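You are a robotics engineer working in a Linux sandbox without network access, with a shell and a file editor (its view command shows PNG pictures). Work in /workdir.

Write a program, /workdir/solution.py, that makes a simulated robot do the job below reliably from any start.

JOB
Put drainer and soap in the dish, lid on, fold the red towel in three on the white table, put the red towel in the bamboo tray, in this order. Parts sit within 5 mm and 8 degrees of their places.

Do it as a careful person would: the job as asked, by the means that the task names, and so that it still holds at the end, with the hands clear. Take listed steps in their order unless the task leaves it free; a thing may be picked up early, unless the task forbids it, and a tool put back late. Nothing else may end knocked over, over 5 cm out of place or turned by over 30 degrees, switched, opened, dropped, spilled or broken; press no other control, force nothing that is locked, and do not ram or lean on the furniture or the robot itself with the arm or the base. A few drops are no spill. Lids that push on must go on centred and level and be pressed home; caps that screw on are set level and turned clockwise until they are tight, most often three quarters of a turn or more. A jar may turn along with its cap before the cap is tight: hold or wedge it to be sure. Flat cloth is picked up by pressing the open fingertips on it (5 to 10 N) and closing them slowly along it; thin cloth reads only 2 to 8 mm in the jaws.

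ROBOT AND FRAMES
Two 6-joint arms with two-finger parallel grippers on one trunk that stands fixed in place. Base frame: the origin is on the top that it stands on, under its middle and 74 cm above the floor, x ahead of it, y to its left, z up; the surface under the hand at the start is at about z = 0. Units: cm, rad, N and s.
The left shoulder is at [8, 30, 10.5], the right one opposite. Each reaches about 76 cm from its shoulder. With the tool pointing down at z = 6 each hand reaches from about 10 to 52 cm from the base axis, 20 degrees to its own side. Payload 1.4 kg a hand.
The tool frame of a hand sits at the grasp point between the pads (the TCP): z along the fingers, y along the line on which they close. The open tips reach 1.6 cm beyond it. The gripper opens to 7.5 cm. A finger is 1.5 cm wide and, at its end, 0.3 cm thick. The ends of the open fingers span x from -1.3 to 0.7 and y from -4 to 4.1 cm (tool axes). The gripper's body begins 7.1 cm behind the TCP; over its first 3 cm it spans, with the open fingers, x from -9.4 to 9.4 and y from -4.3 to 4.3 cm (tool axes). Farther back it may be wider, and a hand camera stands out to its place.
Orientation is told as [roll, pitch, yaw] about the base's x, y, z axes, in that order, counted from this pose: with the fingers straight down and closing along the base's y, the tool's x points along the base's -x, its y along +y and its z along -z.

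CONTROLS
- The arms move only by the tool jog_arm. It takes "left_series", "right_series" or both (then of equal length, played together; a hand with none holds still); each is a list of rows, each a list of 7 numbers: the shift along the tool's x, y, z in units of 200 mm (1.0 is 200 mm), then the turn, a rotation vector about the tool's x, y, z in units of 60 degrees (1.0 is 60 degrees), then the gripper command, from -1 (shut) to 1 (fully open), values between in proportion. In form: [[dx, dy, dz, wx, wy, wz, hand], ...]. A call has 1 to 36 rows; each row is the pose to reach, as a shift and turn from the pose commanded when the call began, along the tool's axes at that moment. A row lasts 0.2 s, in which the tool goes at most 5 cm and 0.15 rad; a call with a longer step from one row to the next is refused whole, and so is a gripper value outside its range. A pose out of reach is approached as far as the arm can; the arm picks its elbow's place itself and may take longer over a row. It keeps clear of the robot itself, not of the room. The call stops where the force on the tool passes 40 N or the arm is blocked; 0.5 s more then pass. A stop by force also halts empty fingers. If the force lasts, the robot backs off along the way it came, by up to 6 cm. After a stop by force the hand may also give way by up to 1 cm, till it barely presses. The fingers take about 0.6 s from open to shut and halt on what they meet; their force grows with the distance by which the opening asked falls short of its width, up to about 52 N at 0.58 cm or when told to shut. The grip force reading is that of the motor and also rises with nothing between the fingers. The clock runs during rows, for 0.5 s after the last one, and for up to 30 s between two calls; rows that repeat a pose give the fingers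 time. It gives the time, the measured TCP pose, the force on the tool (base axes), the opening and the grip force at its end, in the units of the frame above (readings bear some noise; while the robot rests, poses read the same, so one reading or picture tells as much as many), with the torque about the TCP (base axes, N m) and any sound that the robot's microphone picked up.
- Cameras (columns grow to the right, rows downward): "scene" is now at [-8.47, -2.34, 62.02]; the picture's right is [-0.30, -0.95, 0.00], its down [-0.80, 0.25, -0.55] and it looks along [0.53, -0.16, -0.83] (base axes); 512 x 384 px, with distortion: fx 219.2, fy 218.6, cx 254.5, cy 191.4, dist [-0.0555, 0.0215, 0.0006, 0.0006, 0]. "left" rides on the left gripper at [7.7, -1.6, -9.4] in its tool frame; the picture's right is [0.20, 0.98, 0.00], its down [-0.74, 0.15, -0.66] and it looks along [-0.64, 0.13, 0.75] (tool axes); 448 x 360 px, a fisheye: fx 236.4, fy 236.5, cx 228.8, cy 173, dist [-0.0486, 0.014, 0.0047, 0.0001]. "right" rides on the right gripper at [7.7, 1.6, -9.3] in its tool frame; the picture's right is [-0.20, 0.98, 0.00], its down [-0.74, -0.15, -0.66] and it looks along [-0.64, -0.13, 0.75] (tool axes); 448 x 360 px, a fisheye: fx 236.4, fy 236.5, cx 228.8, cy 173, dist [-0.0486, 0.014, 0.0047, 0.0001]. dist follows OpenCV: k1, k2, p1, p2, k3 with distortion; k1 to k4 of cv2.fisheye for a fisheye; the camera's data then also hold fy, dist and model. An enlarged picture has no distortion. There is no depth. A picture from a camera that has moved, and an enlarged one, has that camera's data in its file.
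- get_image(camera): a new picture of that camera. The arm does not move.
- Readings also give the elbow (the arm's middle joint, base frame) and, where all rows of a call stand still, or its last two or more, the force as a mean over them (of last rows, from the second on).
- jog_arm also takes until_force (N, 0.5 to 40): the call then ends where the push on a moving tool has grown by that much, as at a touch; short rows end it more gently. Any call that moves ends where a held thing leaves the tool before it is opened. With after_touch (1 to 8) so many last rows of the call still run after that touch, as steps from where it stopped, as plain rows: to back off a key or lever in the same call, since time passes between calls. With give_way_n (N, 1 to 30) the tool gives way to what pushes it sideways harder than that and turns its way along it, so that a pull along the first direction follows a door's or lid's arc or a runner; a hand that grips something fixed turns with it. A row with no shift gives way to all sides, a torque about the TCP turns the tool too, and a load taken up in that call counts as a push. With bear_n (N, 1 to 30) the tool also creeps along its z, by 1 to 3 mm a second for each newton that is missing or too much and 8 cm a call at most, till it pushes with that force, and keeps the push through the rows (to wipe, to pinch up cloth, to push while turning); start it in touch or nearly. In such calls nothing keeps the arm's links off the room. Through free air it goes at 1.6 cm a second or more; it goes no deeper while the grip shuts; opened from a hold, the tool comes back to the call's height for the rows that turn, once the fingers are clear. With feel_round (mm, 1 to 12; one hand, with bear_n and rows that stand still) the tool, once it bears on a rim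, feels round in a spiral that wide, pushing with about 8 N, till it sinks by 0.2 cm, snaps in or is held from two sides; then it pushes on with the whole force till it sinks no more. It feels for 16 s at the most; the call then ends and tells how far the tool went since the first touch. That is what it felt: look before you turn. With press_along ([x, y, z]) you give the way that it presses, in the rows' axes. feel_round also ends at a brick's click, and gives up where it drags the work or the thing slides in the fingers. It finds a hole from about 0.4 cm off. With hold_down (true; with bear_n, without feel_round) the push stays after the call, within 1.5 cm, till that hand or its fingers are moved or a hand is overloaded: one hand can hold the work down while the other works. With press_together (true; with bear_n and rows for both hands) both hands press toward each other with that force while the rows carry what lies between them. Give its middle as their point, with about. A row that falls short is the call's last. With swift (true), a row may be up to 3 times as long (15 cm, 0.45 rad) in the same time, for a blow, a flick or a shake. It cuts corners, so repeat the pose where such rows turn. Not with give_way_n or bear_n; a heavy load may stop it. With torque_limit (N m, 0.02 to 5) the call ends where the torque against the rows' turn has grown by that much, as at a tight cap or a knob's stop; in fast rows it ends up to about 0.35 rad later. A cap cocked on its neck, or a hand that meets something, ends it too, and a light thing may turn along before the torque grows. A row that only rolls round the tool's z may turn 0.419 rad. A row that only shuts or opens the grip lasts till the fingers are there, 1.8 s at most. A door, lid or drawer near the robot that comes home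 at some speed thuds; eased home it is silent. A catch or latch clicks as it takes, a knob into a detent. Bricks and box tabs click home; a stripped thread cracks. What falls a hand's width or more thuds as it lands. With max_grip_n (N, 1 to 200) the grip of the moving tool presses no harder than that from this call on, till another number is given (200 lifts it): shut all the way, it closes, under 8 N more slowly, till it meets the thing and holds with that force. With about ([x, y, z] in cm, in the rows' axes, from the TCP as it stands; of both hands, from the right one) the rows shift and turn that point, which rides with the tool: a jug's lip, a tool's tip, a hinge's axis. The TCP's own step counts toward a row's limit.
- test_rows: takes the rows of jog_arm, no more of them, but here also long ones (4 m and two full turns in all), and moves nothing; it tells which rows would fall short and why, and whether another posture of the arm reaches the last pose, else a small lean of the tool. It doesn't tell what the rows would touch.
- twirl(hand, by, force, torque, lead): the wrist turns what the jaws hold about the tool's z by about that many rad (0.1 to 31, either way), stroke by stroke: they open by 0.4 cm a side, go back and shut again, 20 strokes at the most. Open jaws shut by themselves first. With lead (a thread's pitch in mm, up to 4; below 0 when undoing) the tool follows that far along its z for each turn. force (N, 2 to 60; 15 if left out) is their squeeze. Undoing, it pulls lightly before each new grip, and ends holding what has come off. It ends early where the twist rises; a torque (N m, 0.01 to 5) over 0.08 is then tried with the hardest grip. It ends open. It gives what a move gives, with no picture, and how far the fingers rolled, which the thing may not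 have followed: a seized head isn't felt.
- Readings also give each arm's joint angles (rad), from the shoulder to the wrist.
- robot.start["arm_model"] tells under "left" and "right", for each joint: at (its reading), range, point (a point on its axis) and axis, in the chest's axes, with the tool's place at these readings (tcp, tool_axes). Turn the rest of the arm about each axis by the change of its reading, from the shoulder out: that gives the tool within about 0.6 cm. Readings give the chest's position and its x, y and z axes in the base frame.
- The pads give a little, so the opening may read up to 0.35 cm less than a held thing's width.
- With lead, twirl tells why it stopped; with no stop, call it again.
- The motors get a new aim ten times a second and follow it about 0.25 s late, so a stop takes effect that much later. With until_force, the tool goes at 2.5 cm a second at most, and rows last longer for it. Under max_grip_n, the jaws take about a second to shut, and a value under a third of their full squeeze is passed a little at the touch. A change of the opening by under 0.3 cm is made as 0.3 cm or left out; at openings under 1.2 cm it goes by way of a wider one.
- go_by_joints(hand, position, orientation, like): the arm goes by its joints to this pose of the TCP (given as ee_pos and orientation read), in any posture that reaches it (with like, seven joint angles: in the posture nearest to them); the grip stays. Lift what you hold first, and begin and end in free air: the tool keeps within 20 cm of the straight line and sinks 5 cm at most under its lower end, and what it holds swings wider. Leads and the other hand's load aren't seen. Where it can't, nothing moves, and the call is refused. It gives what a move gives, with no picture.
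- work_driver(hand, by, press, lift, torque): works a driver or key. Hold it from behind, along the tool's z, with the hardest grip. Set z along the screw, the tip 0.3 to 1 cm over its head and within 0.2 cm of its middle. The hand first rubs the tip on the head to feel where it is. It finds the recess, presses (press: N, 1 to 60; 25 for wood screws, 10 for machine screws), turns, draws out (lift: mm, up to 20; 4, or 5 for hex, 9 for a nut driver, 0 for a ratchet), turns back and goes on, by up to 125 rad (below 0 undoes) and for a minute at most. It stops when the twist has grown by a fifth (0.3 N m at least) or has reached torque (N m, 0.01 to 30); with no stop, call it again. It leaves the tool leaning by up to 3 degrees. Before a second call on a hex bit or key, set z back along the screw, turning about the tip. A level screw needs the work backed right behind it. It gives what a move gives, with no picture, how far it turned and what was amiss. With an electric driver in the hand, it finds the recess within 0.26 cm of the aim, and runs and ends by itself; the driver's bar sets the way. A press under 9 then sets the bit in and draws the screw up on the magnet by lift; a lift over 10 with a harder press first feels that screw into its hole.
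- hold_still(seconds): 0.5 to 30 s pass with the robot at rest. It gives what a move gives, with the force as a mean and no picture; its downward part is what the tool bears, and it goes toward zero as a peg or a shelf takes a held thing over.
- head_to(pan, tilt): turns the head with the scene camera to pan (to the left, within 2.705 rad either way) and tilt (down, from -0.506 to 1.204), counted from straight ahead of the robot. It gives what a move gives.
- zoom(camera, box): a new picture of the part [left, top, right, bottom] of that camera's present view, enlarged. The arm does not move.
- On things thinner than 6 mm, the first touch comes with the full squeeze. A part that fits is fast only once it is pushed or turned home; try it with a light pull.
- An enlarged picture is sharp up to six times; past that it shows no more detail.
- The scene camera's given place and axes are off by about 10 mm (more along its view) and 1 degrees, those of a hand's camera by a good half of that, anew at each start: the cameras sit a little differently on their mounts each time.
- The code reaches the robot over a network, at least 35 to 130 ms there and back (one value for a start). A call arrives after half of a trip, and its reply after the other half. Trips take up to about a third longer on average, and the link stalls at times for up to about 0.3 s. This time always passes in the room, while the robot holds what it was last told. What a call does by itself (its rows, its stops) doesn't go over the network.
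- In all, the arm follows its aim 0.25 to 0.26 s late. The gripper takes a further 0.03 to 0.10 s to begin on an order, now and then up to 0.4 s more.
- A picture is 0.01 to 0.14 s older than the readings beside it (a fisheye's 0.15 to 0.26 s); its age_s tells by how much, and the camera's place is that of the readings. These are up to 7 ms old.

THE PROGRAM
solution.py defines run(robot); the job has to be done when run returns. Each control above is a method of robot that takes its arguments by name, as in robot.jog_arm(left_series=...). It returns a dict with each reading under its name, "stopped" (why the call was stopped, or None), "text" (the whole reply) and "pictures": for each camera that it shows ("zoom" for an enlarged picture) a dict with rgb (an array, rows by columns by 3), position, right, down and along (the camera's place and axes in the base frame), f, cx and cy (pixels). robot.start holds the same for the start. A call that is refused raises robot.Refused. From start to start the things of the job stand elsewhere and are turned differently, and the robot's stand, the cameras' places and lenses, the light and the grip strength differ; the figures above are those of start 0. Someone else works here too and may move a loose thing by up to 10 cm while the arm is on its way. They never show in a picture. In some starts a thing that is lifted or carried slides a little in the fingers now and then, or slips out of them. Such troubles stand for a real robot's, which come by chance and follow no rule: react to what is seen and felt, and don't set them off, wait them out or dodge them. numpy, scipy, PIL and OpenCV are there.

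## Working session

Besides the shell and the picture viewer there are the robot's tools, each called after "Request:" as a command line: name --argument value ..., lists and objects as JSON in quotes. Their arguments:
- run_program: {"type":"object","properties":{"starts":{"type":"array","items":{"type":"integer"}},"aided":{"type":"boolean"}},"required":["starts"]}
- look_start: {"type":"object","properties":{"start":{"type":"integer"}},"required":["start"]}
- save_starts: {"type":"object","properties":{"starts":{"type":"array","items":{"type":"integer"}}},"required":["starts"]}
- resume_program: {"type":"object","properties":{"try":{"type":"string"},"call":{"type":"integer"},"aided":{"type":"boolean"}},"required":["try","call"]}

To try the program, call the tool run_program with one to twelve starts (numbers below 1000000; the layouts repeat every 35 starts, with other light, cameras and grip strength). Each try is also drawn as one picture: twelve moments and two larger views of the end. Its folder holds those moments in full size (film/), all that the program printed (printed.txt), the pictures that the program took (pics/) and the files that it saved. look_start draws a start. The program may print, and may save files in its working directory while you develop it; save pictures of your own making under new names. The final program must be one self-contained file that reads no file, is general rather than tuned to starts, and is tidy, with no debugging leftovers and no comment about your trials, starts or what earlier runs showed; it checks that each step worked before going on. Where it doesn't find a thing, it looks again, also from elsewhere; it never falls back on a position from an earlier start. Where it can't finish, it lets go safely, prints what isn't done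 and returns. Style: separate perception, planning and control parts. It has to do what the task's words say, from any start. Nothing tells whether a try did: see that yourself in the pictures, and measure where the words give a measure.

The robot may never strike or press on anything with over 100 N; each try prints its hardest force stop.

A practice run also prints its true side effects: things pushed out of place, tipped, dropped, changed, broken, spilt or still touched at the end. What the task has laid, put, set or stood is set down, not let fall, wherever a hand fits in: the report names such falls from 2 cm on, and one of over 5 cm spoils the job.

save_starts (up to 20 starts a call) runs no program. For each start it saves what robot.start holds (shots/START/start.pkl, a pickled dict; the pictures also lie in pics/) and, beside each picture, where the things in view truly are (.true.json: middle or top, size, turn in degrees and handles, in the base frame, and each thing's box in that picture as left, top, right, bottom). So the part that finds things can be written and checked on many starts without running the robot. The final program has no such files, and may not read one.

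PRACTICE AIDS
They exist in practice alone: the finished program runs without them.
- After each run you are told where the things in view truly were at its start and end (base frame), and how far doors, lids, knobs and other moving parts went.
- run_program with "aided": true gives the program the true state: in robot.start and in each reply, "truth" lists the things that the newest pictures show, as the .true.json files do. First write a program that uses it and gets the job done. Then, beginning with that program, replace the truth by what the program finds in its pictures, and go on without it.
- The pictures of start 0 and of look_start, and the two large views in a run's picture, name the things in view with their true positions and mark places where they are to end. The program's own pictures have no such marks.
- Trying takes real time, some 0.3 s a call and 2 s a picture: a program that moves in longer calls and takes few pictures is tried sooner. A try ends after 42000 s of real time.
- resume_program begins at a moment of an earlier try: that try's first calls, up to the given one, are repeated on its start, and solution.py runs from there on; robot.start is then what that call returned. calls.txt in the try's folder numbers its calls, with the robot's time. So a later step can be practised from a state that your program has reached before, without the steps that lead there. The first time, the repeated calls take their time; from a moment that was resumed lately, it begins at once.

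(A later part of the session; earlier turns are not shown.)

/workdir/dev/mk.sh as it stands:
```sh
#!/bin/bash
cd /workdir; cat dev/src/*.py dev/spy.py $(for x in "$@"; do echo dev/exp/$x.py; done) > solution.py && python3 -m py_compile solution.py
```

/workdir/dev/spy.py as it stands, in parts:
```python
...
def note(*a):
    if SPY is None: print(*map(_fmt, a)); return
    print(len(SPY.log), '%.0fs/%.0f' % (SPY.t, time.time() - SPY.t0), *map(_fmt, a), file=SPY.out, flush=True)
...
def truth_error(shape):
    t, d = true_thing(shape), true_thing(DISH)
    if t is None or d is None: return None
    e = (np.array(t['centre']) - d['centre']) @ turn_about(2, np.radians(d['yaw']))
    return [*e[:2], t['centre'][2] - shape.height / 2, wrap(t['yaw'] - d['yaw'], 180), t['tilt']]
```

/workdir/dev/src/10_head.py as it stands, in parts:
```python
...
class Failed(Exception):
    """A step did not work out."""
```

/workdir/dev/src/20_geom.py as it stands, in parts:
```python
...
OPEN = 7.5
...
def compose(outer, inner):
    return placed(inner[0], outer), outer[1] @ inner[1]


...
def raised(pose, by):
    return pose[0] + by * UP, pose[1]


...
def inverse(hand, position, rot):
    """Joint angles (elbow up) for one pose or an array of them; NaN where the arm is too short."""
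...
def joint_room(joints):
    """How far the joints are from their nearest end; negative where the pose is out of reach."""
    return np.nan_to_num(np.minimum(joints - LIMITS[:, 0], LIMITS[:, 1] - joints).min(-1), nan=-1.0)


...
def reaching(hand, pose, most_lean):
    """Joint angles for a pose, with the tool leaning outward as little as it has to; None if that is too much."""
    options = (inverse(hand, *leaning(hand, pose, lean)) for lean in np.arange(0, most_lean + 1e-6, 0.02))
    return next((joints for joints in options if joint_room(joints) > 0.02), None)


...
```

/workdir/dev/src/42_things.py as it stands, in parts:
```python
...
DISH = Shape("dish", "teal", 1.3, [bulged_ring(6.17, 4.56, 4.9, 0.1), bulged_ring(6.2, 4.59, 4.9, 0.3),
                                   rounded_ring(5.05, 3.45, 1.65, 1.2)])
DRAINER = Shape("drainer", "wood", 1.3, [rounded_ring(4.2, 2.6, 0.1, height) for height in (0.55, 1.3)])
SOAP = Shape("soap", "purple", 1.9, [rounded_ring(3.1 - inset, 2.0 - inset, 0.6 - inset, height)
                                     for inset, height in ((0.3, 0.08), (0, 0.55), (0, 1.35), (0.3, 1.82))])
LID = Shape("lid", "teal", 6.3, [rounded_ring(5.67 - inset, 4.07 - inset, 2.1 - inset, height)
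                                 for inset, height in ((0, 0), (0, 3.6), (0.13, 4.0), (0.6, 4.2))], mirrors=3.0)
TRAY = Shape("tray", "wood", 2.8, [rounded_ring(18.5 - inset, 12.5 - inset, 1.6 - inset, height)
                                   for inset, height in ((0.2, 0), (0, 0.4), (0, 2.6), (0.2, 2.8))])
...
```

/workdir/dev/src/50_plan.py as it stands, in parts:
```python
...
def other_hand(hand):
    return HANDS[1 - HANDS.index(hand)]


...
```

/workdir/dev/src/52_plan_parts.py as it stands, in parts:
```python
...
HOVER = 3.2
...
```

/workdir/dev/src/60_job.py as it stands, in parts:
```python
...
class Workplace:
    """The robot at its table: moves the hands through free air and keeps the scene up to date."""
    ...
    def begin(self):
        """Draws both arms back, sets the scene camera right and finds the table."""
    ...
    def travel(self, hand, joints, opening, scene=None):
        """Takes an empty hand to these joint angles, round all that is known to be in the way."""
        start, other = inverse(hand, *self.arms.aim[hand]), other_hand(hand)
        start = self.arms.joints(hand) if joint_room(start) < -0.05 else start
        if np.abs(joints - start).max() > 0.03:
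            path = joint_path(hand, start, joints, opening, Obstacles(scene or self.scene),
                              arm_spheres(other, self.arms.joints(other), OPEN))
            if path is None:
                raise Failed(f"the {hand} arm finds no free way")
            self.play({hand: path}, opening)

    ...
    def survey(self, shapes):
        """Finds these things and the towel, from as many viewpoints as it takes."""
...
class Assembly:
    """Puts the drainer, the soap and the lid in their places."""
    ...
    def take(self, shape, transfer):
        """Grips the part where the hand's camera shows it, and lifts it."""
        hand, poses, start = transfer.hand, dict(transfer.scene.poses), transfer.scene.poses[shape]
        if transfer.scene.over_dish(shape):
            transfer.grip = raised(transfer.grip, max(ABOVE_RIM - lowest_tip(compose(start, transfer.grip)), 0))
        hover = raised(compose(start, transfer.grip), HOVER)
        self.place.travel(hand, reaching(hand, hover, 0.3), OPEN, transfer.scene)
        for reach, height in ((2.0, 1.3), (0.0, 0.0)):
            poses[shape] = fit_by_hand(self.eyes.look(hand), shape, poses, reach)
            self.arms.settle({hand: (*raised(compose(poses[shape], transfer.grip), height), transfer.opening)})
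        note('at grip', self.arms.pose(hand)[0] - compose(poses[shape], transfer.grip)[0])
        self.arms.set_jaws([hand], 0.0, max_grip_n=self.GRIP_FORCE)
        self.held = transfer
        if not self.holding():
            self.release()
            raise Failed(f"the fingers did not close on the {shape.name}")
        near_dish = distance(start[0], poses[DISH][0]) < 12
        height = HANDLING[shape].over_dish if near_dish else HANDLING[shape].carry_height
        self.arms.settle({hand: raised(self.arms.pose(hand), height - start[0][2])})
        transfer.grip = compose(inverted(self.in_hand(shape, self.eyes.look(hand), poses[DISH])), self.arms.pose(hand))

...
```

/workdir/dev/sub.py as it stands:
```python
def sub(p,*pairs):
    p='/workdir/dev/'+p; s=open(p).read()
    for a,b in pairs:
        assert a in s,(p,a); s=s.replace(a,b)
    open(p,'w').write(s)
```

```bash
cd /workdir && cat dev/exp/c2.py dev/exp/c3.py dev/exp/oldplan.py; cat dev/fake.py
```

```text
def look(robot,tag,X=(35,3,0),w=200):
    v=robot.get_image(camera='scene')['pictures']['scene'] if not hasattr(look,'v') else look.v; look.v=v
    d=np.array(X)-v['position']; cx=v['cx']+v['f']*(d@v['right'])/(d@v['along']); cy=v['cy']+v['f']*(d@v['down'])/(d@v['along'])
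    cx=np.clip(cx,w/2+.01,511.9-w/2); cy=np.clip(cy,w*3/8+.01,383.9-w*3/8)
    r=robot.zoom(camera='scene',box=[float(cx-w/2),float(cy-w*3/8),float(cx+w/2),float(cy+w*3/8)])
    cv2.imwrite(f'{len(robot.log):03d}_{tag}.png',r['pictures']['zoom']['rgb'][...,::-1]); return corners(robot,tag)
def hcam(robot,h,tag):
    r=robot.get_image(camera=h); cv2.imwrite(f'{len(robot.log):03d}_{tag}_{h}.png',r['pictures'][h]['rgb'][...,::-1])
def corners(robot,tag):
    t=robot.truth('towel'); note(tag,t['own_corners'],t['lies_open'],t['top_z']); return np.array(t['own_corners'])
def state(a,h,tag): note(tag,h,a.pose(h)[0],'err',a.pose(h)[0]-a.aim[h][0],'F',a.reading[h+'_wrist_force'],'w',a.width(h),a.reading[h+'_gripper_force'])
TIPO=np.array([0.1,0,1.6])
def tcp(tip,R): return np.asarray(tip,float)-R@TIPO
def tip_of(pose): return pose[0]+pose[1]@TIPO
def pinch_pose(h,xy,close,prefer):
    best=None
    for yaw in (close+np.pi/2,close-np.pi/2):
        for t in np.arange(-0.9,0.91,0.05):
            R=tool_axes(yaw,t); q=inverse(h,tcp([[*xy,-1.7],[*xy,4]],R),R[None].repeat(2,0))
            if joint_room(q).min()>0.06 and own_gap(arm_spheres(h,q,4.5)).min()>1.5:
                cost=abs(t)+0.3*abs(wrap(yaw-prefer))
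                if best is None or cost<best[0]: best=(cost,R,yaw,t)
    return best[1:]
def carry(a,pts,Rend,wend=3.,opening=None,**kw):
    paths={}
    for h,P in pts.items():
        R0=a.aim[h][1]; n=len(P); W=[blend((P[0],R0),(P[0],Rend[h]),(k+1)/n)[1] for k in range(n)]
        paths[h]=steer_old(h,R0,P,W,[0.03]*(n-1)+[wend])
        if paths[h] is None: raise Failed(f'no path {h} {P.round(0).tolist()}')
        if opening is not None: paths[h]=[(*p,opening) for p in paths[h]]
    return a.follow(paths,**kw)
def spot(v,C,inward,turn):
    # turn=+1: the held edge lies to the left of the bisector
    a=direction(inward+turn*np.pi/4); b=direction(inward-turn*np.pi/4); d=direction(inward)
    kind,w,u,t=v
    if kind=='A': return C+(u+w/2)*a+t*b,heading(a)
    if kind=='B': return C+(u+w/2)*b+t*a,heading(b)
    if kind=='C': return C+(u+w/2)*d,heading(d)
    if kind=='D': return C+u*d,heading(a-b)
def pinch(robot,a,eyes,cor,v,depth=1.9,tag='pinch',tries=3,exact=True):
    w=v[1]; Rs={}; cor=dict(cor); todo=list(cor)
    for attempt in range(tries):
        spec={h:spot(v,*cor[h]) for h in todo}
        for h,(xy,close) in spec.items():
            Rs[h],yaw,t=pinch_pose(h,xy,close,azp(h,xy)); note(h,'pinch',xy,'yaw',yaw,'tilt',t)
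        if attempt==0: carry(a,{h:resample([a.aim[h][0],tcp([*spec[h][0],7],Rs[h])],[8]) for h in spec},Rs,opening=w)
        if exact:
            a.settle({h:(tcp([*spec[h][0],2.5],Rs[h]),Rs[h],w) for h in spec})
            for h in todo:
                tip,inw,sc=find_corner(eyes.look(h),*cor[h][:2])
                if sc>0.75: cor[h]=(tip,inw,cor[h][2])
                spec[h]=spot(v,*cor[h]); Rs[h]=pinch_pose(h,*spec[h],azp(h,spec[h][0]))[0]
        goal={h:spec[h][0].copy() for h in todo}; redo=list(todo)
        for k in range(3):
            a.follow({h:[(*a.overshoot(h,(tcp([*goal[h],z],Rs[h]),Rs[h]))[:2],w) for z in (1.5,1.5)]+[(a.overshoot(h,(tcp([*goal[h],1.5],Rs[h]),Rs[h]))[0]-[0,0,1.2+depth],Rs[h],w)] for h in redo},shift=1.2) if k==0 else a.follow({h:[(a.aim[h][0]+[0,0,depth+2.0],Rs[h]),(a.aim[h][0]+[*err[h],depth+2.0],Rs[h]),(a.aim[h][0]+[*err[h],0],Rs[h])] for h in redo},shift=1.5)
            if not exact: break
            err={}
            for h in redo:
                t=tip_of(a.pose(h)); view=eyes.look(h); tip,inw,sc=find_corner(view,*cor[h][:2],height=t[2],reach=1.6); err[h]=spot(v,tip,inw,cor[h][2])[0]-t[:2]
                note(h,'pressed z',t[2],'Fz',a.reading[h+'_wrist_force'][2],'err',err[h],'sc',sc)
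                if sc<0.6: err[h]*=0
                else: cor[h]=(tip,inw,cor[h][2])
            redo=[h for h in redo if np.linalg.norm(err[h])>0.4]
            if not redo: break
        for h in todo: hcam(robot,h,tag+'a'*(attempt+1))
        a.set_jaws(spec,0); ws={h:a.width(h) for h in spec}
        carry(a,{h:resample([a.aim[h][0],a.aim[h][0]+[0,0,depth+3.2]],[2]) for h in spec},Rs)
        for h in spec: note(h,'shut',ws[h],'lift',a.width(h),a.reading[h+'_gripper_force']); hcam(robot,h,tag+'b'*(attempt+1))
        todo=[h for h in todo if a.width(h)<0.15]
        if not todo: return Rs,{h:spot(v,*cor[h])[0] for h in cor}
        C=corners(robot,'missed')[:,:2]
        for h in todo: cor[h]=(min(C,key=lambda c:np.linalg.norm(c-cor[h][0])),*cor[h][1:])
    raise Failed('no pinch')
def azp(h,xy): return bearing(h,xy)*0.5
def park(a,hs=HANDS):
    a.follow({h:[forward(h,q) for q in np.linspace(inverse(h,*a.aim[h]),[0.,0.0,1.5,1.0,np.pi/2,0],8)[1:]] for h in hs})
def release(robot,a,hs,away,tag,w=3.):
    a.set_jaws(hs,w)
    for h in hs: hcam(robot,h,tag)
    carry(a,{h:resample([a.aim[h][0],a.aim[h][0]+at_height(away,3),a.aim[h][0]+at_height(away,9)],[1,2]) for h in hs},{h:a.aim[h][1] for h in hs},wend=0.03)
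    park(a,hs)
def two(yc,half,xz,counts,a): return {h:resample([a.aim[h][0]]+[[x,yc+SIDE[h]*half,z] for x,z in xz],counts) for h in HANDS}
def begin(robot):
    a=Arms(robot); eyes=Eyes(a); a.call('head_to',pan=0,tilt=0.95)
    a.go({h:(np.array([30,24.*SIDE[h],12]),tool_axes(-SIDE[h]*0.6,0.0)) for h in HANDS})
    for h in HANDS: eyes.look(h); note(h,eyes.mounts[h])
    return a,eyes
def flatten(robot,a,eyes,yc):
    C=corners(robot,'start')[:,:2]
    e=unit(C[2]-C[3]); n=normal(e); n*=np.sign(n[1])
    pinch(robot,a,eyes,{'right':(C[3],heading(e+n),-1),'left':(C[2],heading(-e+n*0.7),1)},('C',4.0,0.9,0),tag='p0')
    carry(a,two(yc,12.5,[(38,20),(58,47)],[8,8],a),{h:tool_axes(-SIDE[h]*0.3,1.4,-SIDE[h]*0.3) for h in HANDS},wend=0.1,shift=3)
    look(robot,'hang0',(58,yc,27),260)
    carry(a,two(yc,12.5,[(48,39),(19,10),(17,3)],[3,9,2],a),{h:tool_axes(-SIDE[h]*1.0,0.2) for h in HANDS},wend=0.1,shift=4)
    release(robot,a,HANDS,np.array([0.,0]),'r0')
    return look(robot,'flat0')
def edge_corners(A):
    A=sorted(A,key=lambda p:-p[1]); e=unit(A[1]-A[0]); b=normal(e); b*=-np.sign(b[0])
    return {'left':(A[0],heading(e+b),1),'right':(A[1],heading(-e+b),-1)},b
def resumed(robot):
    a=Arms(robot); eyes=Eyes(a); a.set_jaws(HANDS,OPEN)
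    for h in HANDS: eyes.look(h); note(h,eyes.mounts[h])
    return a,eyes
def let_go(robot,a,out,mode,w,tag):
    # out: hand -> outward unit vector
    R={h:a.aim[h][1] for h in out}; P={h:a.aim[h][0] for h in out}
    def at(h,d,z): return (tcp(at_height(tip_of(a.aim[h])[:2]+out[h]*d,z),R[h]),R[h])
    if mode=='press':
        a.go({h:at(h,0,-0.3) for h in out},shift=1.0); a.follow({h:[(*a.aim[h],w+0.6)] for h in out})
        a.follow({h:[at(h,0,3),at(h,0,8)] for h in out},shift=2.5)
    elif mode=='sweep':
        a.go({h:at(h,0,0.9) for h in out},shift=1.0); a.follow({h:[(*a.aim[h],1.6)] for h in out})
        for h in out: state(a,h,'open'); hcam(robot,h,tag)
        a.follow({h:[at(h,4,1.1),at(h,5,4),at(h,5,8)] for h in out},shift=1.2)
    else:
        a.set_jaws(out,w); a.follow({h:[at(h,1,4),at(h,1,8)] for h in out},shift=2.5)
    for h in out: hcam(robot,h,tag)
    park(a,list(out))
def pinch2(robot,a,eyes,cor,v,depth=1.9,tag='pinch',servo=True):
    w=v[1]; Rs={}; cor=dict(cor); todo=list(cor); at={}
    for attempt in range(3):
        spec={h:spot(v,*cor[h]) for h in todo}
        for h,(xy,close) in spec.items():
            Rs[h],yaw,t=pinch_pose(h,xy,close,azp(h,xy)); note(h,'pinch',xy,'yaw',yaw,'tilt',t)
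        if attempt==0: carry(a,{h:resample([a.aim[h][0],tcp([*spec[h][0],7],Rs[h])],[8]) for h in spec},Rs,opening=w)
        if servo:
            a.settle({h:(tcp([*spec[h][0],2.2],Rs[h]),Rs[h],w) for h in spec})
            for h in todo:
                tip,inw,sc=find_corner(eyes.look(h),*cor[h][:2]); note(h,'seen',tip-cor[h][0],inw-cor[h][1],sc)
                if sc>0.75: cor[h]=(tip,inw,cor[h][2])
                spec[h]=spot(v,*cor[h]); Rs[h]=pinch_pose(h,*spec[h],azp(h,spec[h][0]))[0]
        press(a,{h:spec[h][0] for h in todo},Rs,w,depth)
        for h in todo: hcam(robot,h,tag+'a'*(attempt+1)); at[h]=tip_of(a.pose(h)); note(h,'pressed',at[h]-[*spec[h][0],0],a.reading[h+'_wrist_force'])
        a.set_jaws(spec,0); ws={h:a.width(h) for h in spec}
        carry(a,{h:resample([a.aim[h][0],a.aim[h][0]+[0,0,depth+3.2]],[2]) for h in spec},Rs)
        for h in spec: note(h,'shut',ws[h],'lift',a.width(h),a.reading[h+'_gripper_force']); hcam(robot,h,tag+'b'*(attempt+1))
        todo=[h for h in todo if a.width(h)<0.15]
        if not todo: return Rs,at
        C=corners(robot,'missed')[:,:2]
        for h in todo: cor[h]=(min(C,key=lambda c:np.linalg.norm(c-cor[h][0])),*cor[h][1:])
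    raise Failed('no pinch')
def press(a,xy,Rs,w,depth):
    P={}
    for h in xy:
        p,R=a.overshoot(h,(tcp([*(xy[h]-0.3*direction(bearing(h,xy[h]))),1.5],Rs[h]),Rs[h])); P[h]=[(p,R,w),(p,R,w),(p-[0,0,1.2+depth],R,w)]
    a.follow(P,shift=1.2)
def tips_path(a,pts,Rend,wend,**kw):
    # like carry, but the points are those of the fingertips
    paths={}
    for h,P in pts.items():
        R0=a.aim[h][1]; n=len(P); W=[blend((P[0],R0),(P[0],Rend[h]),(k+1)/n)[1] for k in range(n)]
        path=steer_old(h,R0,P+[0,0,1.],W,[0.03]*(n-1)+[wend])
        if path is None: raise Failed(f'no path {h} {P.round(0).tolist()}')
        paths[h]=[(tcp(p,R),R) for p,(_,R) in zip(P,path)]
    return a.follow(paths,**kw)
def twot(yc,half,xz,counts,a): return {h:resample([tip_of(a.aim[h])]+[[x,yc+SIDE[h]*half,z] for x,z in xz],counts) for h in HANDS}
def swings(hand, point, rot):
    """Orientations near the wanted one: turned about the vertical, then leant along and across the arm."""
    spin, lean, cant = [grid.ravel() for grid in np.meshgrid(np.arange(-1.5, 1.6, 0.25), np.arange(-0.48, 1.7, 0.12),
                                                             [-0.4, 0.0, 0.4])]
    arm = turn_about(2, bearing(hand, point))
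    return arm @ turn_about(1, -lean) @ turn_about(0, cant) @ arm.T @ turn_about(2, spin) @ rot


def steer_old(hand, start, points, wanted, weights):
    """Orientations along a path that keep the arm in reach and clear, turn smoothly and stay near the wanted ones."""
    def apart(first, second):
        return 2 * np.arccos(np.clip(np.abs(first @ second.T), 0, 1))

    layers, last, total = [], Rotation.from_matrix(start).as_quat()[None], np.zeros(1)
    for point, rot, weight in zip(points, wanted, weights):
        options = swings(hand, point, rot)
        joints = inverse(hand, point, options)
        keep = joint_room(joints) > 0.06
        options, spheres = options[keep], arm_spheres(hand, joints[keep])
        keep = (own_gap(spheres) > 1.5) & ((spheres[0][:, 9:-4, 2] - spheres[1][9:-4]).min(-1) > 1.0)
        if not keep.any():
            return None
        quats = Rotation.from_matrix(options[keep]).as_quat()
        through = total + apart(quats, last) ** 2
        total = through.min(1) + weight * apart(quats, Rotation.from_matrix(rot).as_quat()[None])[:, 0] ** 2
        layers.append((options[keep], through.argmin(1)))
        last = quats
    pick, chosen = total.argmin(), []
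    for options, came_from in reversed(layers):
        chosen.append(options[pick])
        pick = came_from[pick]
    return list(zip(points, reversed(chosen)))


"""kinematic stand-in for the robot, to catch slips in the code before a real try"""
import pickle,sys,os,numpy as np,copy,time
src=open('/workdir/solution.py').read(); G={'__name__':'sol'}; exec(compile(src,'solution.py','exec'),G); globals().update({k:v for k,v in G.items() if not k.startswith('__')})
import json
class Fake:
    class Refused(Exception): pass
    def __init__(s,n):
        s.start=pickle.load(open(f'/workdir/shots/{n}/start.pkl','rb')); s.start['truth']=json.load(open(f'/workdir/shots/{n}/pics/000_scene.true.json'))['things']; s.r=dict(s.start); s.r['stopped']=None; s.r['text']=''
    def pose(s,h): return np.array(s.r[h+'_ee_pos']),Rotation.from_euler('xyz',s.r[h+'_orientation']).as_matrix()@DOWN
    def jog_arm(s,**kw):
        s.r=dict(s.r); n=0; Q={}
        for h in HANDS:
            rows=kw.get(h+'_series')
            if not rows: continue
            p0,R0=s.pose(h); assert len(rows)<=36; n=len(rows); Q[h]=[]; last=np.zeros(7)
            for k,row in enumerate(np.array(rows)):
                assert np.linalg.norm(row[:3]-last[:3])*20<5.001; last=row
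                p=p0+R0@row[:3]*20; R=R0@rotation_matrix(row[3:6]*np.pi/3); q=inverse(h,p,R); Q[h].append(q)
                if joint_room(q)<-0.03: print('SHORT',h,k,p.round(1),q.round(2))
            if 'bear_n' in kw: p=at_height(p,0.7)
            s.r[h+'_ee_pos']=p.tolist(); s.r[h+'_orientation']=Rotation.from_matrix(R@DOWN).as_euler('xyz').tolist(); s.r[h+'_joint angles']=np.insert(inverse(h,p,R),2,0).tolist(); s.r[h+'_width']=max((row[6]+1)*3.75,0.4)
        S=[arm_spheres(h,np.array(Q.get(h,[np.delete(s.r[h+'_joint angles'],2)]*n))) for h in HANDS]; g=[sphere_gap(*S).min(),own_gap(S[0]).min(),own_gap(S[1]).min()]
        if min(g)<1: print('GAP',np.round(g,1),'at',s.r['time'])
        s.r['time']+=0.2*n+0.5; return s.r
    def head_to(s,**kw): return s.r
    def get_image(s,camera):
        p=dict(s.start['pictures'][camera])
        if camera!='scene':
            p0=np.array(s.start[camera+'_ee_pos']); R0=Rotation.from_euler('xyz',s.start[camera+'_orientation']).as_matrix()@DOWN; p1,R1=s.pose(camera); M=R1@R0.T
            p['position']=p1+M@(np.array(p['position'])-p0)
            for k in ('right','down','along'): p[k]=M@np.array(p[k])
        return dict(pictures={camera:p},text='',stopped=None)
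    def zoom(s,camera,box): return dict(pictures={'zoom':s.start['pictures'][camera]},text='',stopped=None)
if __name__=='__main__':
    n=int(sys.argv[1]); d=f'/tmp/fake_start{n}'; os.makedirs(d,exist_ok=True); os.chdir(d); f=Fake(n%35)
    if len(sys.argv)>2: exec(sys.argv[2])
    G['run'](f); print(open('out.txt').read())
```

```bash
cd /workdir && cat > dev/exp/p1.py <<'EOF'
@guarded
def run(robot):
    place=Workplace(robot); place.begin(); place.survey((TRAY, DISH, LID, SOAP, DRAINER)); Assembly(place).run()
    note('DONE', [truth_error(s) for s in Assembly.ORDER])
EOF
python3 - <<'EOF'
import sys; sys.path.insert(0,'/workdir/dev')
from sub import sub
sub('src/60_job.py',("""        hover = raised(compose(start, transfer.grip), HOVER)
        self.place.travel(hand, reaching(hand, hover, 0.3), OPEN, transfer.scene)
""","""        self.place.travel(hand, reaching(hand, raised(compose(start, transfer.grip), HOVER), 0.3), OPEN, transfer.scene)
"""),("""        start, other = inverse(hand, *self.arms.aim[hand]), other_hand(hand)
""","""        if joints is None or joint_room(joints) < 0:
            raise Failed(f"the {hand} hand cannot reach its aim")
        start, other = inverse(hand, *self.arms.aim[hand]), other_hand(hand)
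"""))
EOF
dev/mk.sh p1 && echo ok
```

```text
ok
```

Request:
run_program --starts '[0,2,4,5,6,8,10,25,33,34,11,19]' --aided true

```text
start 0: the program ran to its end; ended at 78 s after 96 calls; force stops 0; side effects: none; picture: runs/020_start0/film.png
truly, at the start (base frame, cm): teal soap dish middle [36.2, -34.8, 0.7], turned 57.0 degrees; slatted soap drainer middle [46.4, -19.6, 0.7], turned 160.0 degrees; purple soap bar middle [35.4, -11.2, 1.0], turned -110.0 degrees; teal china lid middle [18.6, -16.9, 3.2], turned -149.0 degrees; red towel middle [43.0, 4.0, 1.8], its own corners [[56.0, 10.4, 0.3], [40.1, 10.7, 0.3], [22.4, 2.6, 0.5], [48.8, -9.4, 0.3]], 33% lying open; white table top [31.8, 7.7, 0.0], turned 76.0 degrees; bamboo tray inside top [47.2, 46.7, 0.6], turned 97.0 degrees; bamboo tray middle [47.2, 46.7, 1.4], turned 97.0 degrees
truly, at the end (base frame, cm): teal soap dish middle [36.2, -34.8, 0.7], turned 57.0 degrees; slatted soap drainer middle [36.1, -34.9, 1.3], turned -123.0 degrees; purple soap bar middle [35.8, -34.8, 2.9], turned -123.0 degrees; teal china lid middle [36.0, -34.7, 3.7], turned -123.0 degrees; red towel middle [43.0, 4.0, 1.8], its own corners [[56.0, 10.4, 0.3], [40.1, 10.7, 0.3], [22.4, 2.6, 0.5], [48.8, -9.4, 0.3]], 33% lying open; white table top [31.8, 7.7, 0.0], turned 76.0 degrees; bamboo tray inside top [47.2, 46.7, 0.6], turned 97.0 degrees

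start 2: the program ran to its end; ended at 90 s after 95 calls; force stops 0; side effects: none; picture: runs/020_start2/film.png
truly, at the start (base frame, cm): teal soap dish middle [20.4, -21.2, 0.7], turned -87.0 degrees; slatted soap drainer middle [21.9, 5.6, 0.7], turned 129.0 degrees; purple soap bar middle [42.7, -1.4, 1.0], turned -75.0 degrees; teal china lid middle [10.0, -7.6, 3.2], turned -128.0 degrees; red towel middle [35.0, 20.1, 2.0], its own corners [[46.5, 28.5, 2.3], [32.3, 26.8, 0.3], [16.9, 23.0, 4.4], [39.8, 7.5, 0.3]], 29% lying open; white table top [27.0, 24.4, 0.0], turned 56.0 degrees; bamboo tray inside top [55.7, 54.8, 0.6], turned 52.0 degrees; bamboo tray middle [55.7, 54.8, 1.4], turned 52.0 degrees
truly, at the end (base frame, cm): teal soap dish middle [20.0, -21.2, 0.7], turned -87.0 degrees; purple soap bar middle [19.8, -21.1, 2.9], turned -87.0 degrees; teal china lid middle [20.2, -21.4, 3.7], turned -87.0 degrees; red towel middle [35.0, 20.1, 2.0], its own corners [[46.5, 28.5, 2.3], [32.3, 26.8, 0.3], [16.9, 23.0, 4.4], [39.8, 7.5, 0.3]], 29% lying open; white table top [27.0, 24.4, 0.0], turned 56.0 degrees; bamboo tray inside top [55.7, 54.8, 0.6], turned 52.0 degrees

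start 4: the program ran to its end; ended at 89 s after 102 calls; force stops 0; side effects: none; picture: runs/020_start4/film.png
truly, at the start (base frame, cm): teal soap dish middle [34.1, -27.7, 0.7], turned 71.0 degrees; slatted soap drainer middle [32.9, -40.6, 0.7], turned -3.0 degrees; purple soap bar middle [48.1, -9.6, 1.0], turned 65.0 degrees; teal china lid middle [17.7, -12.4, 3.2], turned -131.0 degrees; red towel middle [34.2, 5.8, 2.0], its own corners [[47.5, 10.2, 0.8], [32.1, 12.5, 0.3], [25.8, 12.1, 3.2], [38.1, -6.6, 0.3]], 27% lying open; white table top [26.8, 7.5, 0.0], turned 76.0 degrees; bamboo tray inside top [36.1, 45.9, 0.6], turned 88.0 degrees; bamboo tray middle [36.1, 45.9, 1.4], turned 88.0 degrees
truly, at the end (base frame, cm): teal soap dish middle [34.1, -27.6, 0.7], turned 71.0 degrees; purple soap bar middle [33.9, -27.5, 2.9], turned 71.0 degrees; teal china lid middle [34.0, -27.4, 3.7], turned -109.0 degrees; red towel middle [34.2, 5.8, 2.0], its own corners [[47.5, 10.2, 0.8], [32.1, 12.5, 0.3], [25.8, 12.1, 3.2], [38.1, -6.6, 0.3]], 27% lying open; white table top [26.8, 7.5, 0.0], turned 76.0 degrees; bamboo tray inside top [36.1, 45.9, 0.6], turned 88.0 degrees

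start 5: the program ran to its end; ended at 112 s after 128 calls; force stops 0; side effects: none; picture: runs/020_start5/film.png
truly, at the start (base frame, cm): teal soap dish middle [21.1, -16.4, 0.7], turned 158.0 degrees; slatted soap drainer middle [41.8, -44.5, 0.7], turned -177.0 degrees; purple soap bar middle [36.4, -21.0, 1.0], turned -88.0 degrees; teal china lid middle [50.3, -22.2, 3.2], turned 103.0 degrees; red towel middle [35.7, 5.6, 2.0], its own corners [[49.5, 8.9, 0.4], [34.1, 12.3, 0.3], [28.0, 11.3, 3.3], [37.4, -7.2, 0.3]], 26% lying open; white table top [30.7, 6.9, 0.0], turned 77.0 degrees; bamboo tray inside top [40.4, 37.5, 0.6], turned 59.0 degrees; bamboo tray middle [40.4, 37.5, 1.4], turned 59.0 degrees
truly, at the end (base frame, cm): teal soap dish middle [21.0, -16.5, 0.7], turned 157.0 degrees; teal china lid middle [20.9, -16.2, 3.7], turned 157.0 degrees; red towel middle [35.7, 5.6, 2.0], its own corners [[49.5, 8.9, 0.4], [34.1, 12.3, 0.3], [28.0, 11.3, 3.3], [37.4, -7.2, 0.3]], 26% lying open; white table top [30.7, 6.9, 0.0], turned 77.0 degrees; bamboo tray inside top [40.4, 37.5, 0.6], turned 59.0 degrees; bamboo tray middle [40.4, 37.5, 1.4], turned 59.0 degrees

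start 6: the program ran to its end; ended at 82 s after 88 calls; force stops 0; side effects: none; picture: runs/020_start6/film.png
truly, at the start (base frame, cm): teal soap dish middle [23.3, -24.7, 0.7], turned 15.0 degrees; slatted soap drainer middle [37.9, -11.5, 0.7], turned -37.0 degrees; purple soap bar middle [50.6, 2.7, 1.0], turned 177.0 degrees; teal china lid middle [19.2, -0.2, 3.2], turned 144.0 degrees; red towel middle [32.6, 15.6, 1.9], its own corners [[47.0, 16.3, 0.9], [33.4, 22.8, 0.3], [13.4, 22.6, 0.3], [31.3, 3.1, 0.3]], 31% lying open; white table top [25.2, 21.0, 0.0], turned 59.0 degrees; bamboo tray inside top [43.1, 44.3, 0.6], turned 58.0 degrees; bamboo tray middle [43.1, 44.3, 1.4], turned 58.0 degrees
truly, at the end (base frame, cm): teal soap dish middle [23.3, -24.8, 0.7], turned 15.0 degrees; slatted soap drainer middle [23.3, -24.8, 1.3], turned 15.0 degrees; purple soap bar middle [23.6, -25.0, 2.9], turned -167.0 degrees; teal china lid middle [23.5, -24.9, 3.7], turned -165.0 degrees; red towel middle [32.6, 15.6, 1.9], its own corners [[47.0, 16.3, 0.9], [33.4, 22.8, 0.3], [13.4, 22.6, 0.3], [31.3, 3.1, 0.3]], 31% lying open; white table top [25.2, 21.0, 0.0], turned 59.0 degrees; bamboo tray inside top [43.1, 44.3, 0.6], turned 58.0 degrees

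start 8: the program ran to its end; ended at 86 s after 96 calls; force stops 0; side effects: none; picture: runs/020_start8/film.png
truly, at the start (base frame, cm): teal soap dish middle [40.0, -35.6, 0.7], turned -63.0 degrees; slatted soap drainer middle [49.4, -17.3, 0.7], turned -95.0 degrees; purple soap bar middle [54.0, 3.2, 1.0], turned 107.0 degrees; teal china lid middle [19.5, -17.6, 3.2], turned 128.0 degrees; red towel middle [39.3, -0.1, 1.9], its own corners [[50.4, 9.5, 0.9], [34.7, 5.7, 0.3], [20.3, -6.9, 0.3], [48.5, -10.8, 0.3]], 33% lying open; white table top [29.0, 10.5, 0.0], turned 88.0 degrees; bamboo tray inside top [37.2, 37.8, 0.6], turned 90.0 degrees; bamboo tray middle [37.2, 37.8, 1.4], turned 90.0 degrees
truly, at the end (base frame, cm): teal soap dish middle [40.4, -35.4, 0.7], turned -62.0 degrees; slatted soap drainer middle [40.4, -35.4, 1.3], turned -63.0 degrees; purple soap bar middle [40.7, -35.5, 2.9], turned 119.0 degrees; teal china lid middle [40.4, -35.5, 3.7], turned 118.0 degrees; red towel middle [39.3, -0.1, 1.9], its own corners [[50.4, 9.4, 1.5], [34.7, 5.7, 0.3], [20.3, -6.9, 0.3], [48.5, -10.8, 0.3]], 33% lying open; white table top [29.0, 10.5, 0.0], turned 88.0 degrees; bamboo tray inside top [37.2, 37.8, 0.6], turned 90.0 degrees

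start 10: the program ran to its end; ended at 84 s after 87 calls; force stops 0; side effects: none; picture: runs/020_start10/film.png
truly, at the start (base frame, cm): teal soap dish middle [48.6, -33.4, 0.7], turned -10.0 degrees; slatted soap drainer middle [56.7, -14.0, 0.7], turned 60.0 degrees; purple soap bar middle [52.5, 6.5, 1.0], turned -20.0 degrees; teal china lid middle [25.7, -23.4, 3.2], turned -7.0 degrees; red towel middle [33.5, 8.6, 1.9], its own corners [[41.0, 21.0, 0.5], [27.5, 12.1, 0.3], [16.9, -1.7, 2.8], [44.5, 2.0, 0.3]], 28% lying open; white table top [25.1, 8.1, 0.0], turned 100.0 degrees; bamboo tray inside top [31.0, 43.9, 0.6], turned 109.0 degrees; bamboo tray middle [31.0, 43.9, 1.4], turned 109.0 degrees; succulent middle [8.0, -56.8, 5.3], turned 100.0 degrees
truly, at the end (base frame, cm): teal soap dish middle [48.6, -33.2, 0.7], turned -10.0 degrees; slatted soap drainer middle [48.4, -33.2, 1.3], turned -10.0 degrees; purple soap bar middle [48.6, -33.3, 2.9], turned -10.0 degrees; teal china lid middle [48.6, -33.0, 3.7], turned -10.0 degrees; red towel middle [33.5, 8.6, 1.9], its own corners [[41.0, 21.0, 0.5], [27.5, 12.1, 0.3], [16.9, -1.7, 2.8], [44.5, 2.0, 0.3]], 28% lying open; white table top [25.1, 8.1, 0.0], turned 100.0 degrees; bamboo tray inside top [31.0, 43.9, 0.6], turned 109.0 degrees

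start 25: the program ran to its end; ended at 103 s after 111 calls; force stops 0; side effects: none; picture: runs/020_start25/film.png
truly, at the start (base frame, cm): teal soap dish middle [40.1, -33.0, 0.7], turned -32.0 degrees; slatted soap drainer middle [50.9, -3.3, 0.7], turned -68.0 degrees; purple soap bar middle [40.4, -15.5, 1.0], turned -3.0 degrees; teal china lid middle [23.5, -23.4, 3.2], turned -118.0 degrees; red towel middle [36.5, 8.3, 1.9], its own corners [[47.4, 16.9, 0.3], [32.1, 13.7, 0.3], [26.8, 10.2, 3.6], [44.5, -2.5, 0.3]], 28% lying open; white table top [26.9, 9.5, 0.0], turned 84.0 degrees; bamboo tray inside top [39.4, 36.4, 0.6], turned 84.0 degrees; bamboo tray middle [39.4, 36.4, 1.4], turned 84.0 degrees
truly, at the end (base frame, cm): teal soap dish middle [40.2, -33.0, 0.7], turned -32.0 degrees; slatted soap drainer middle [40.1, -32.9, 1.3], turned 149.0 degrees; purple soap bar middle [40.2, -32.8, 2.9], turned -34.0 degrees; teal china lid middle [40.3, -33.2, 3.7], turned 148.0 degrees; red towel middle [36.5, 8.3, 1.9], its own corners [[47.4, 16.9, 0.3], [32.1, 13.7, 0.3], [26.8, 10.2, 3.6], [44.5, -2.5, 0.3]], 28% lying open; white table top [26.9, 9.5, 0.0], turned 84.0 degrees; bamboo tray inside top [39.4, 36.4, 0.6], turned 84.0 degrees; bamboo tray middle [39.4, 36.4, 1.4], turned 84.0 degrees

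start 33: the program ran to its end; ended at 345 s after 221 calls; force stops 0; side effects: none; picture: runs/020_start33/film.png
truly, at the start (base frame, cm): teal soap dish middle [55.4, -7.5, 0.7], turned -146.0 degrees; slatted soap drainer middle [49.3, 6.4, 0.7], turned -156.0 degrees; purple soap bar middle [34.1, -0.1, 1.0], turned 1.0 degrees; teal china lid middle [21.4, -14.1, 3.2], turned 85.0 degrees; red towel middle [32.0, 22.3, 2.0], its own corners [[42.1, 32.2, 0.3], [27.3, 27.1, 0.3], [22.2, 22.8, 3.0], [41.5, 12.7, 0.3]], 26% lying open; white table top [27.1, 20.7, 0.0], turned 101.0 degrees; bamboo tray inside top [21.7, 58.9, 0.6], turned 95.0 degrees; succulent middle [11.2, -44.6, 5.3], turned 101.0 degrees; bamboo tray middle [21.7, 58.9, 1.4], turned 95.0 degrees
truly, at the end (base frame, cm): teal soap dish middle [55.3, -7.5, 0.7], turned -145.0 degrees; slatted soap drainer middle [55.9, -7.5, 1.3], turned -145.0 degrees; purple soap bar middle [58.6, -12.8, 1.2], turned 35.0 degrees; teal china lid middle [45.7, 3.9, 3.2], turned 37.0 degrees; red towel middle [32.0, 22.3, 2.0], its own corners [[42.1, 32.2, 0.3], [27.3, 27.1, 0.3], [22.2, 22.8, 3.0], [41.5, 12.7, 0.3]], 26% lying open; white table top [27.1, 20.7, 0.0], turned 101.0 degrees; bamboo tray inside top [21.7, 58.9, 0.6], turned 95.0 degrees

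start 34: the program ran to its end; ended at 74 s after 86 calls; force stops 0; side effects: none; picture: runs/020_start34/film.png
truly, at the start (base frame, cm): teal soap dish middle [35.0, -34.4, 0.7], turned -171.0 degrees; slatted soap drainer middle [48.6, -37.9, 0.7], turned 149.0 degrees; purple soap bar middle [53.7, -4.4, 1.0], turned -70.0 degrees; teal china lid middle [32.9, -19.9, 3.2], turned 169.0 degrees; red towel middle [34.2, 2.3, 2.0], its own corners [[48.4, 7.0, 1.0], [31.9, 9.5, 0.3], [14.0, 2.5, 0.3], [39.5, -10.2, 0.5]], 33% lying open; white table top [27.7, 4.6, 0.0], turned 77.0 degrees; bamboo tray inside top [42.2, 43.5, 0.6], turned 71.0 degrees; bamboo tray middle [42.2, 43.5, 1.4], turned 71.0 degrees
truly, at the end (base frame, cm): teal soap dish middle [35.1, -34.9, 0.7], turned -171.0 degrees; purple soap bar middle [35.3, -35.0, 2.9], turned -171.0 degrees; teal china lid middle [35.3, -35.0, 3.7], turned -171.0 degrees; red towel middle [34.2, 2.3, 2.0], its own corners [[48.4, 7.0, 1.0], [31.9, 9.5, 0.3], [14.0, 2.5, 0.3], [39.5, -10.2, 0.5]], 33% lying open; white table top [27.7, 4.6, 0.0], turned 77.0 degrees; bamboo tray inside top [42.2, 43.5, 0.6], turned 71.0 degrees

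start 11: the program ran to its end; ended at 84 s after 92 calls; force stops 0; side effects: none; picture: runs/020_start11/film.png
truly, at the start (base frame, cm): teal soap dish middle [34.6, -25.5, 0.7], turned 72.0 degrees; slatted soap drainer middle [49.2, -49.5, 0.7], turned -12.0 degrees; purple soap bar middle [45.3, -29.5, 1.0], turned -122.0 degrees; teal china lid middle [28.7, -46.7, 3.2], turned 32.0 degrees; red towel middle [35.5, -2.6, 2.0], its own corners [[44.3, 8.5, 0.7], [30.2, 1.8, 0.3], [24.2, -3.8, 3.5], [45.8, -10.3, 0.3]], 28% lying open; white table top [29.1, -3.2, 0.0], turned 84.0 degrees; bamboo tray inside top [37.8, 25.1, 0.6], turned 81.0 degrees; bamboo tray middle [37.8, 25.1, 1.4], turned 81.0 degrees; succulent middle [-5.5, -60.7, 5.3], turned 84.0 degrees
truly, at the end (base frame, cm): teal soap dish middle [34.6, -25.5, 0.7], turned 72.0 degrees; teal china lid middle [34.6, -25.7, 3.7], turned 72.0 degrees; red towel middle [35.5, -2.6, 2.0], its own corners [[44.3, 8.5, 0.7], [30.2, 1.8, 0.3], [24.2, -3.8, 3.5], [45.8, -10.3, 0.3]], 28% lying open; white table top [29.1, -3.2, 0.0], turned 84.0 degrees; bamboo tray inside top [37.8, 25.1, 0.6], turned 81.0 degrees; bamboo tray middle [37.8, 25.1, 1.4], turned 81.0 degrees

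start 19: the program ran to its end; ended at 79 s after 90 calls; force stops 0; side effects: none; picture: runs/020_start19/film.png
truly, at the start (base frame, cm): teal soap dish middle [51.2, -31.8, 0.7], turned -11.0 degrees; slatted soap drainer middle [56.8, -16.9, 0.7], turned -13.0 degrees; purple soap bar middle [47.9, -8.7, 1.0], turned 28.0 degrees; teal china lid middle [23.1, -9.0, 3.2], turned 31.0 degrees; red towel middle [32.6, 6.8, 2.0], its own corners [[42.2, 16.8, 0.3], [27.6, 11.5, 0.3], [21.4, 7.6, 3.1], [41.1, -3.2, 0.3]], 27% lying open; white table top [29.0, 11.7, 0.0], turned 92.0 degrees; bamboo tray inside top [29.4, 52.0, 0.6], turned 85.0 degrees; bamboo tray middle [29.4, 52.0, 1.4], turned 85.0 degrees; succulent middle [3.3, -50.3, 5.3], turned 92.0 degrees
truly, at the end (base frame, cm): teal soap dish middle [51.3, -31.8, 0.7], turned -11.0 degrees; slatted soap drainer middle [51.2, -31.6, 1.3], turned -10.0 degrees; purple soap bar middle [51.3, -31.6, 2.9], turned -11.0 degrees; teal china lid middle [51.5, -31.9, 3.7], turned -11.0 degrees; red towel middle [32.6, 6.8, 2.0], its own corners [[42.2, 16.8, 0.3], [27.6, 11.5, 0.3], [21.3, 7.5, 3.1], [41.1, -3.2, 0.3]], 27% lying open; white table top [29.0, 11.7, 0.0], turned 92.0 degrees; bamboo tray inside top [29.4, 52.0, 0.6], turned 85.0 degrees
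```

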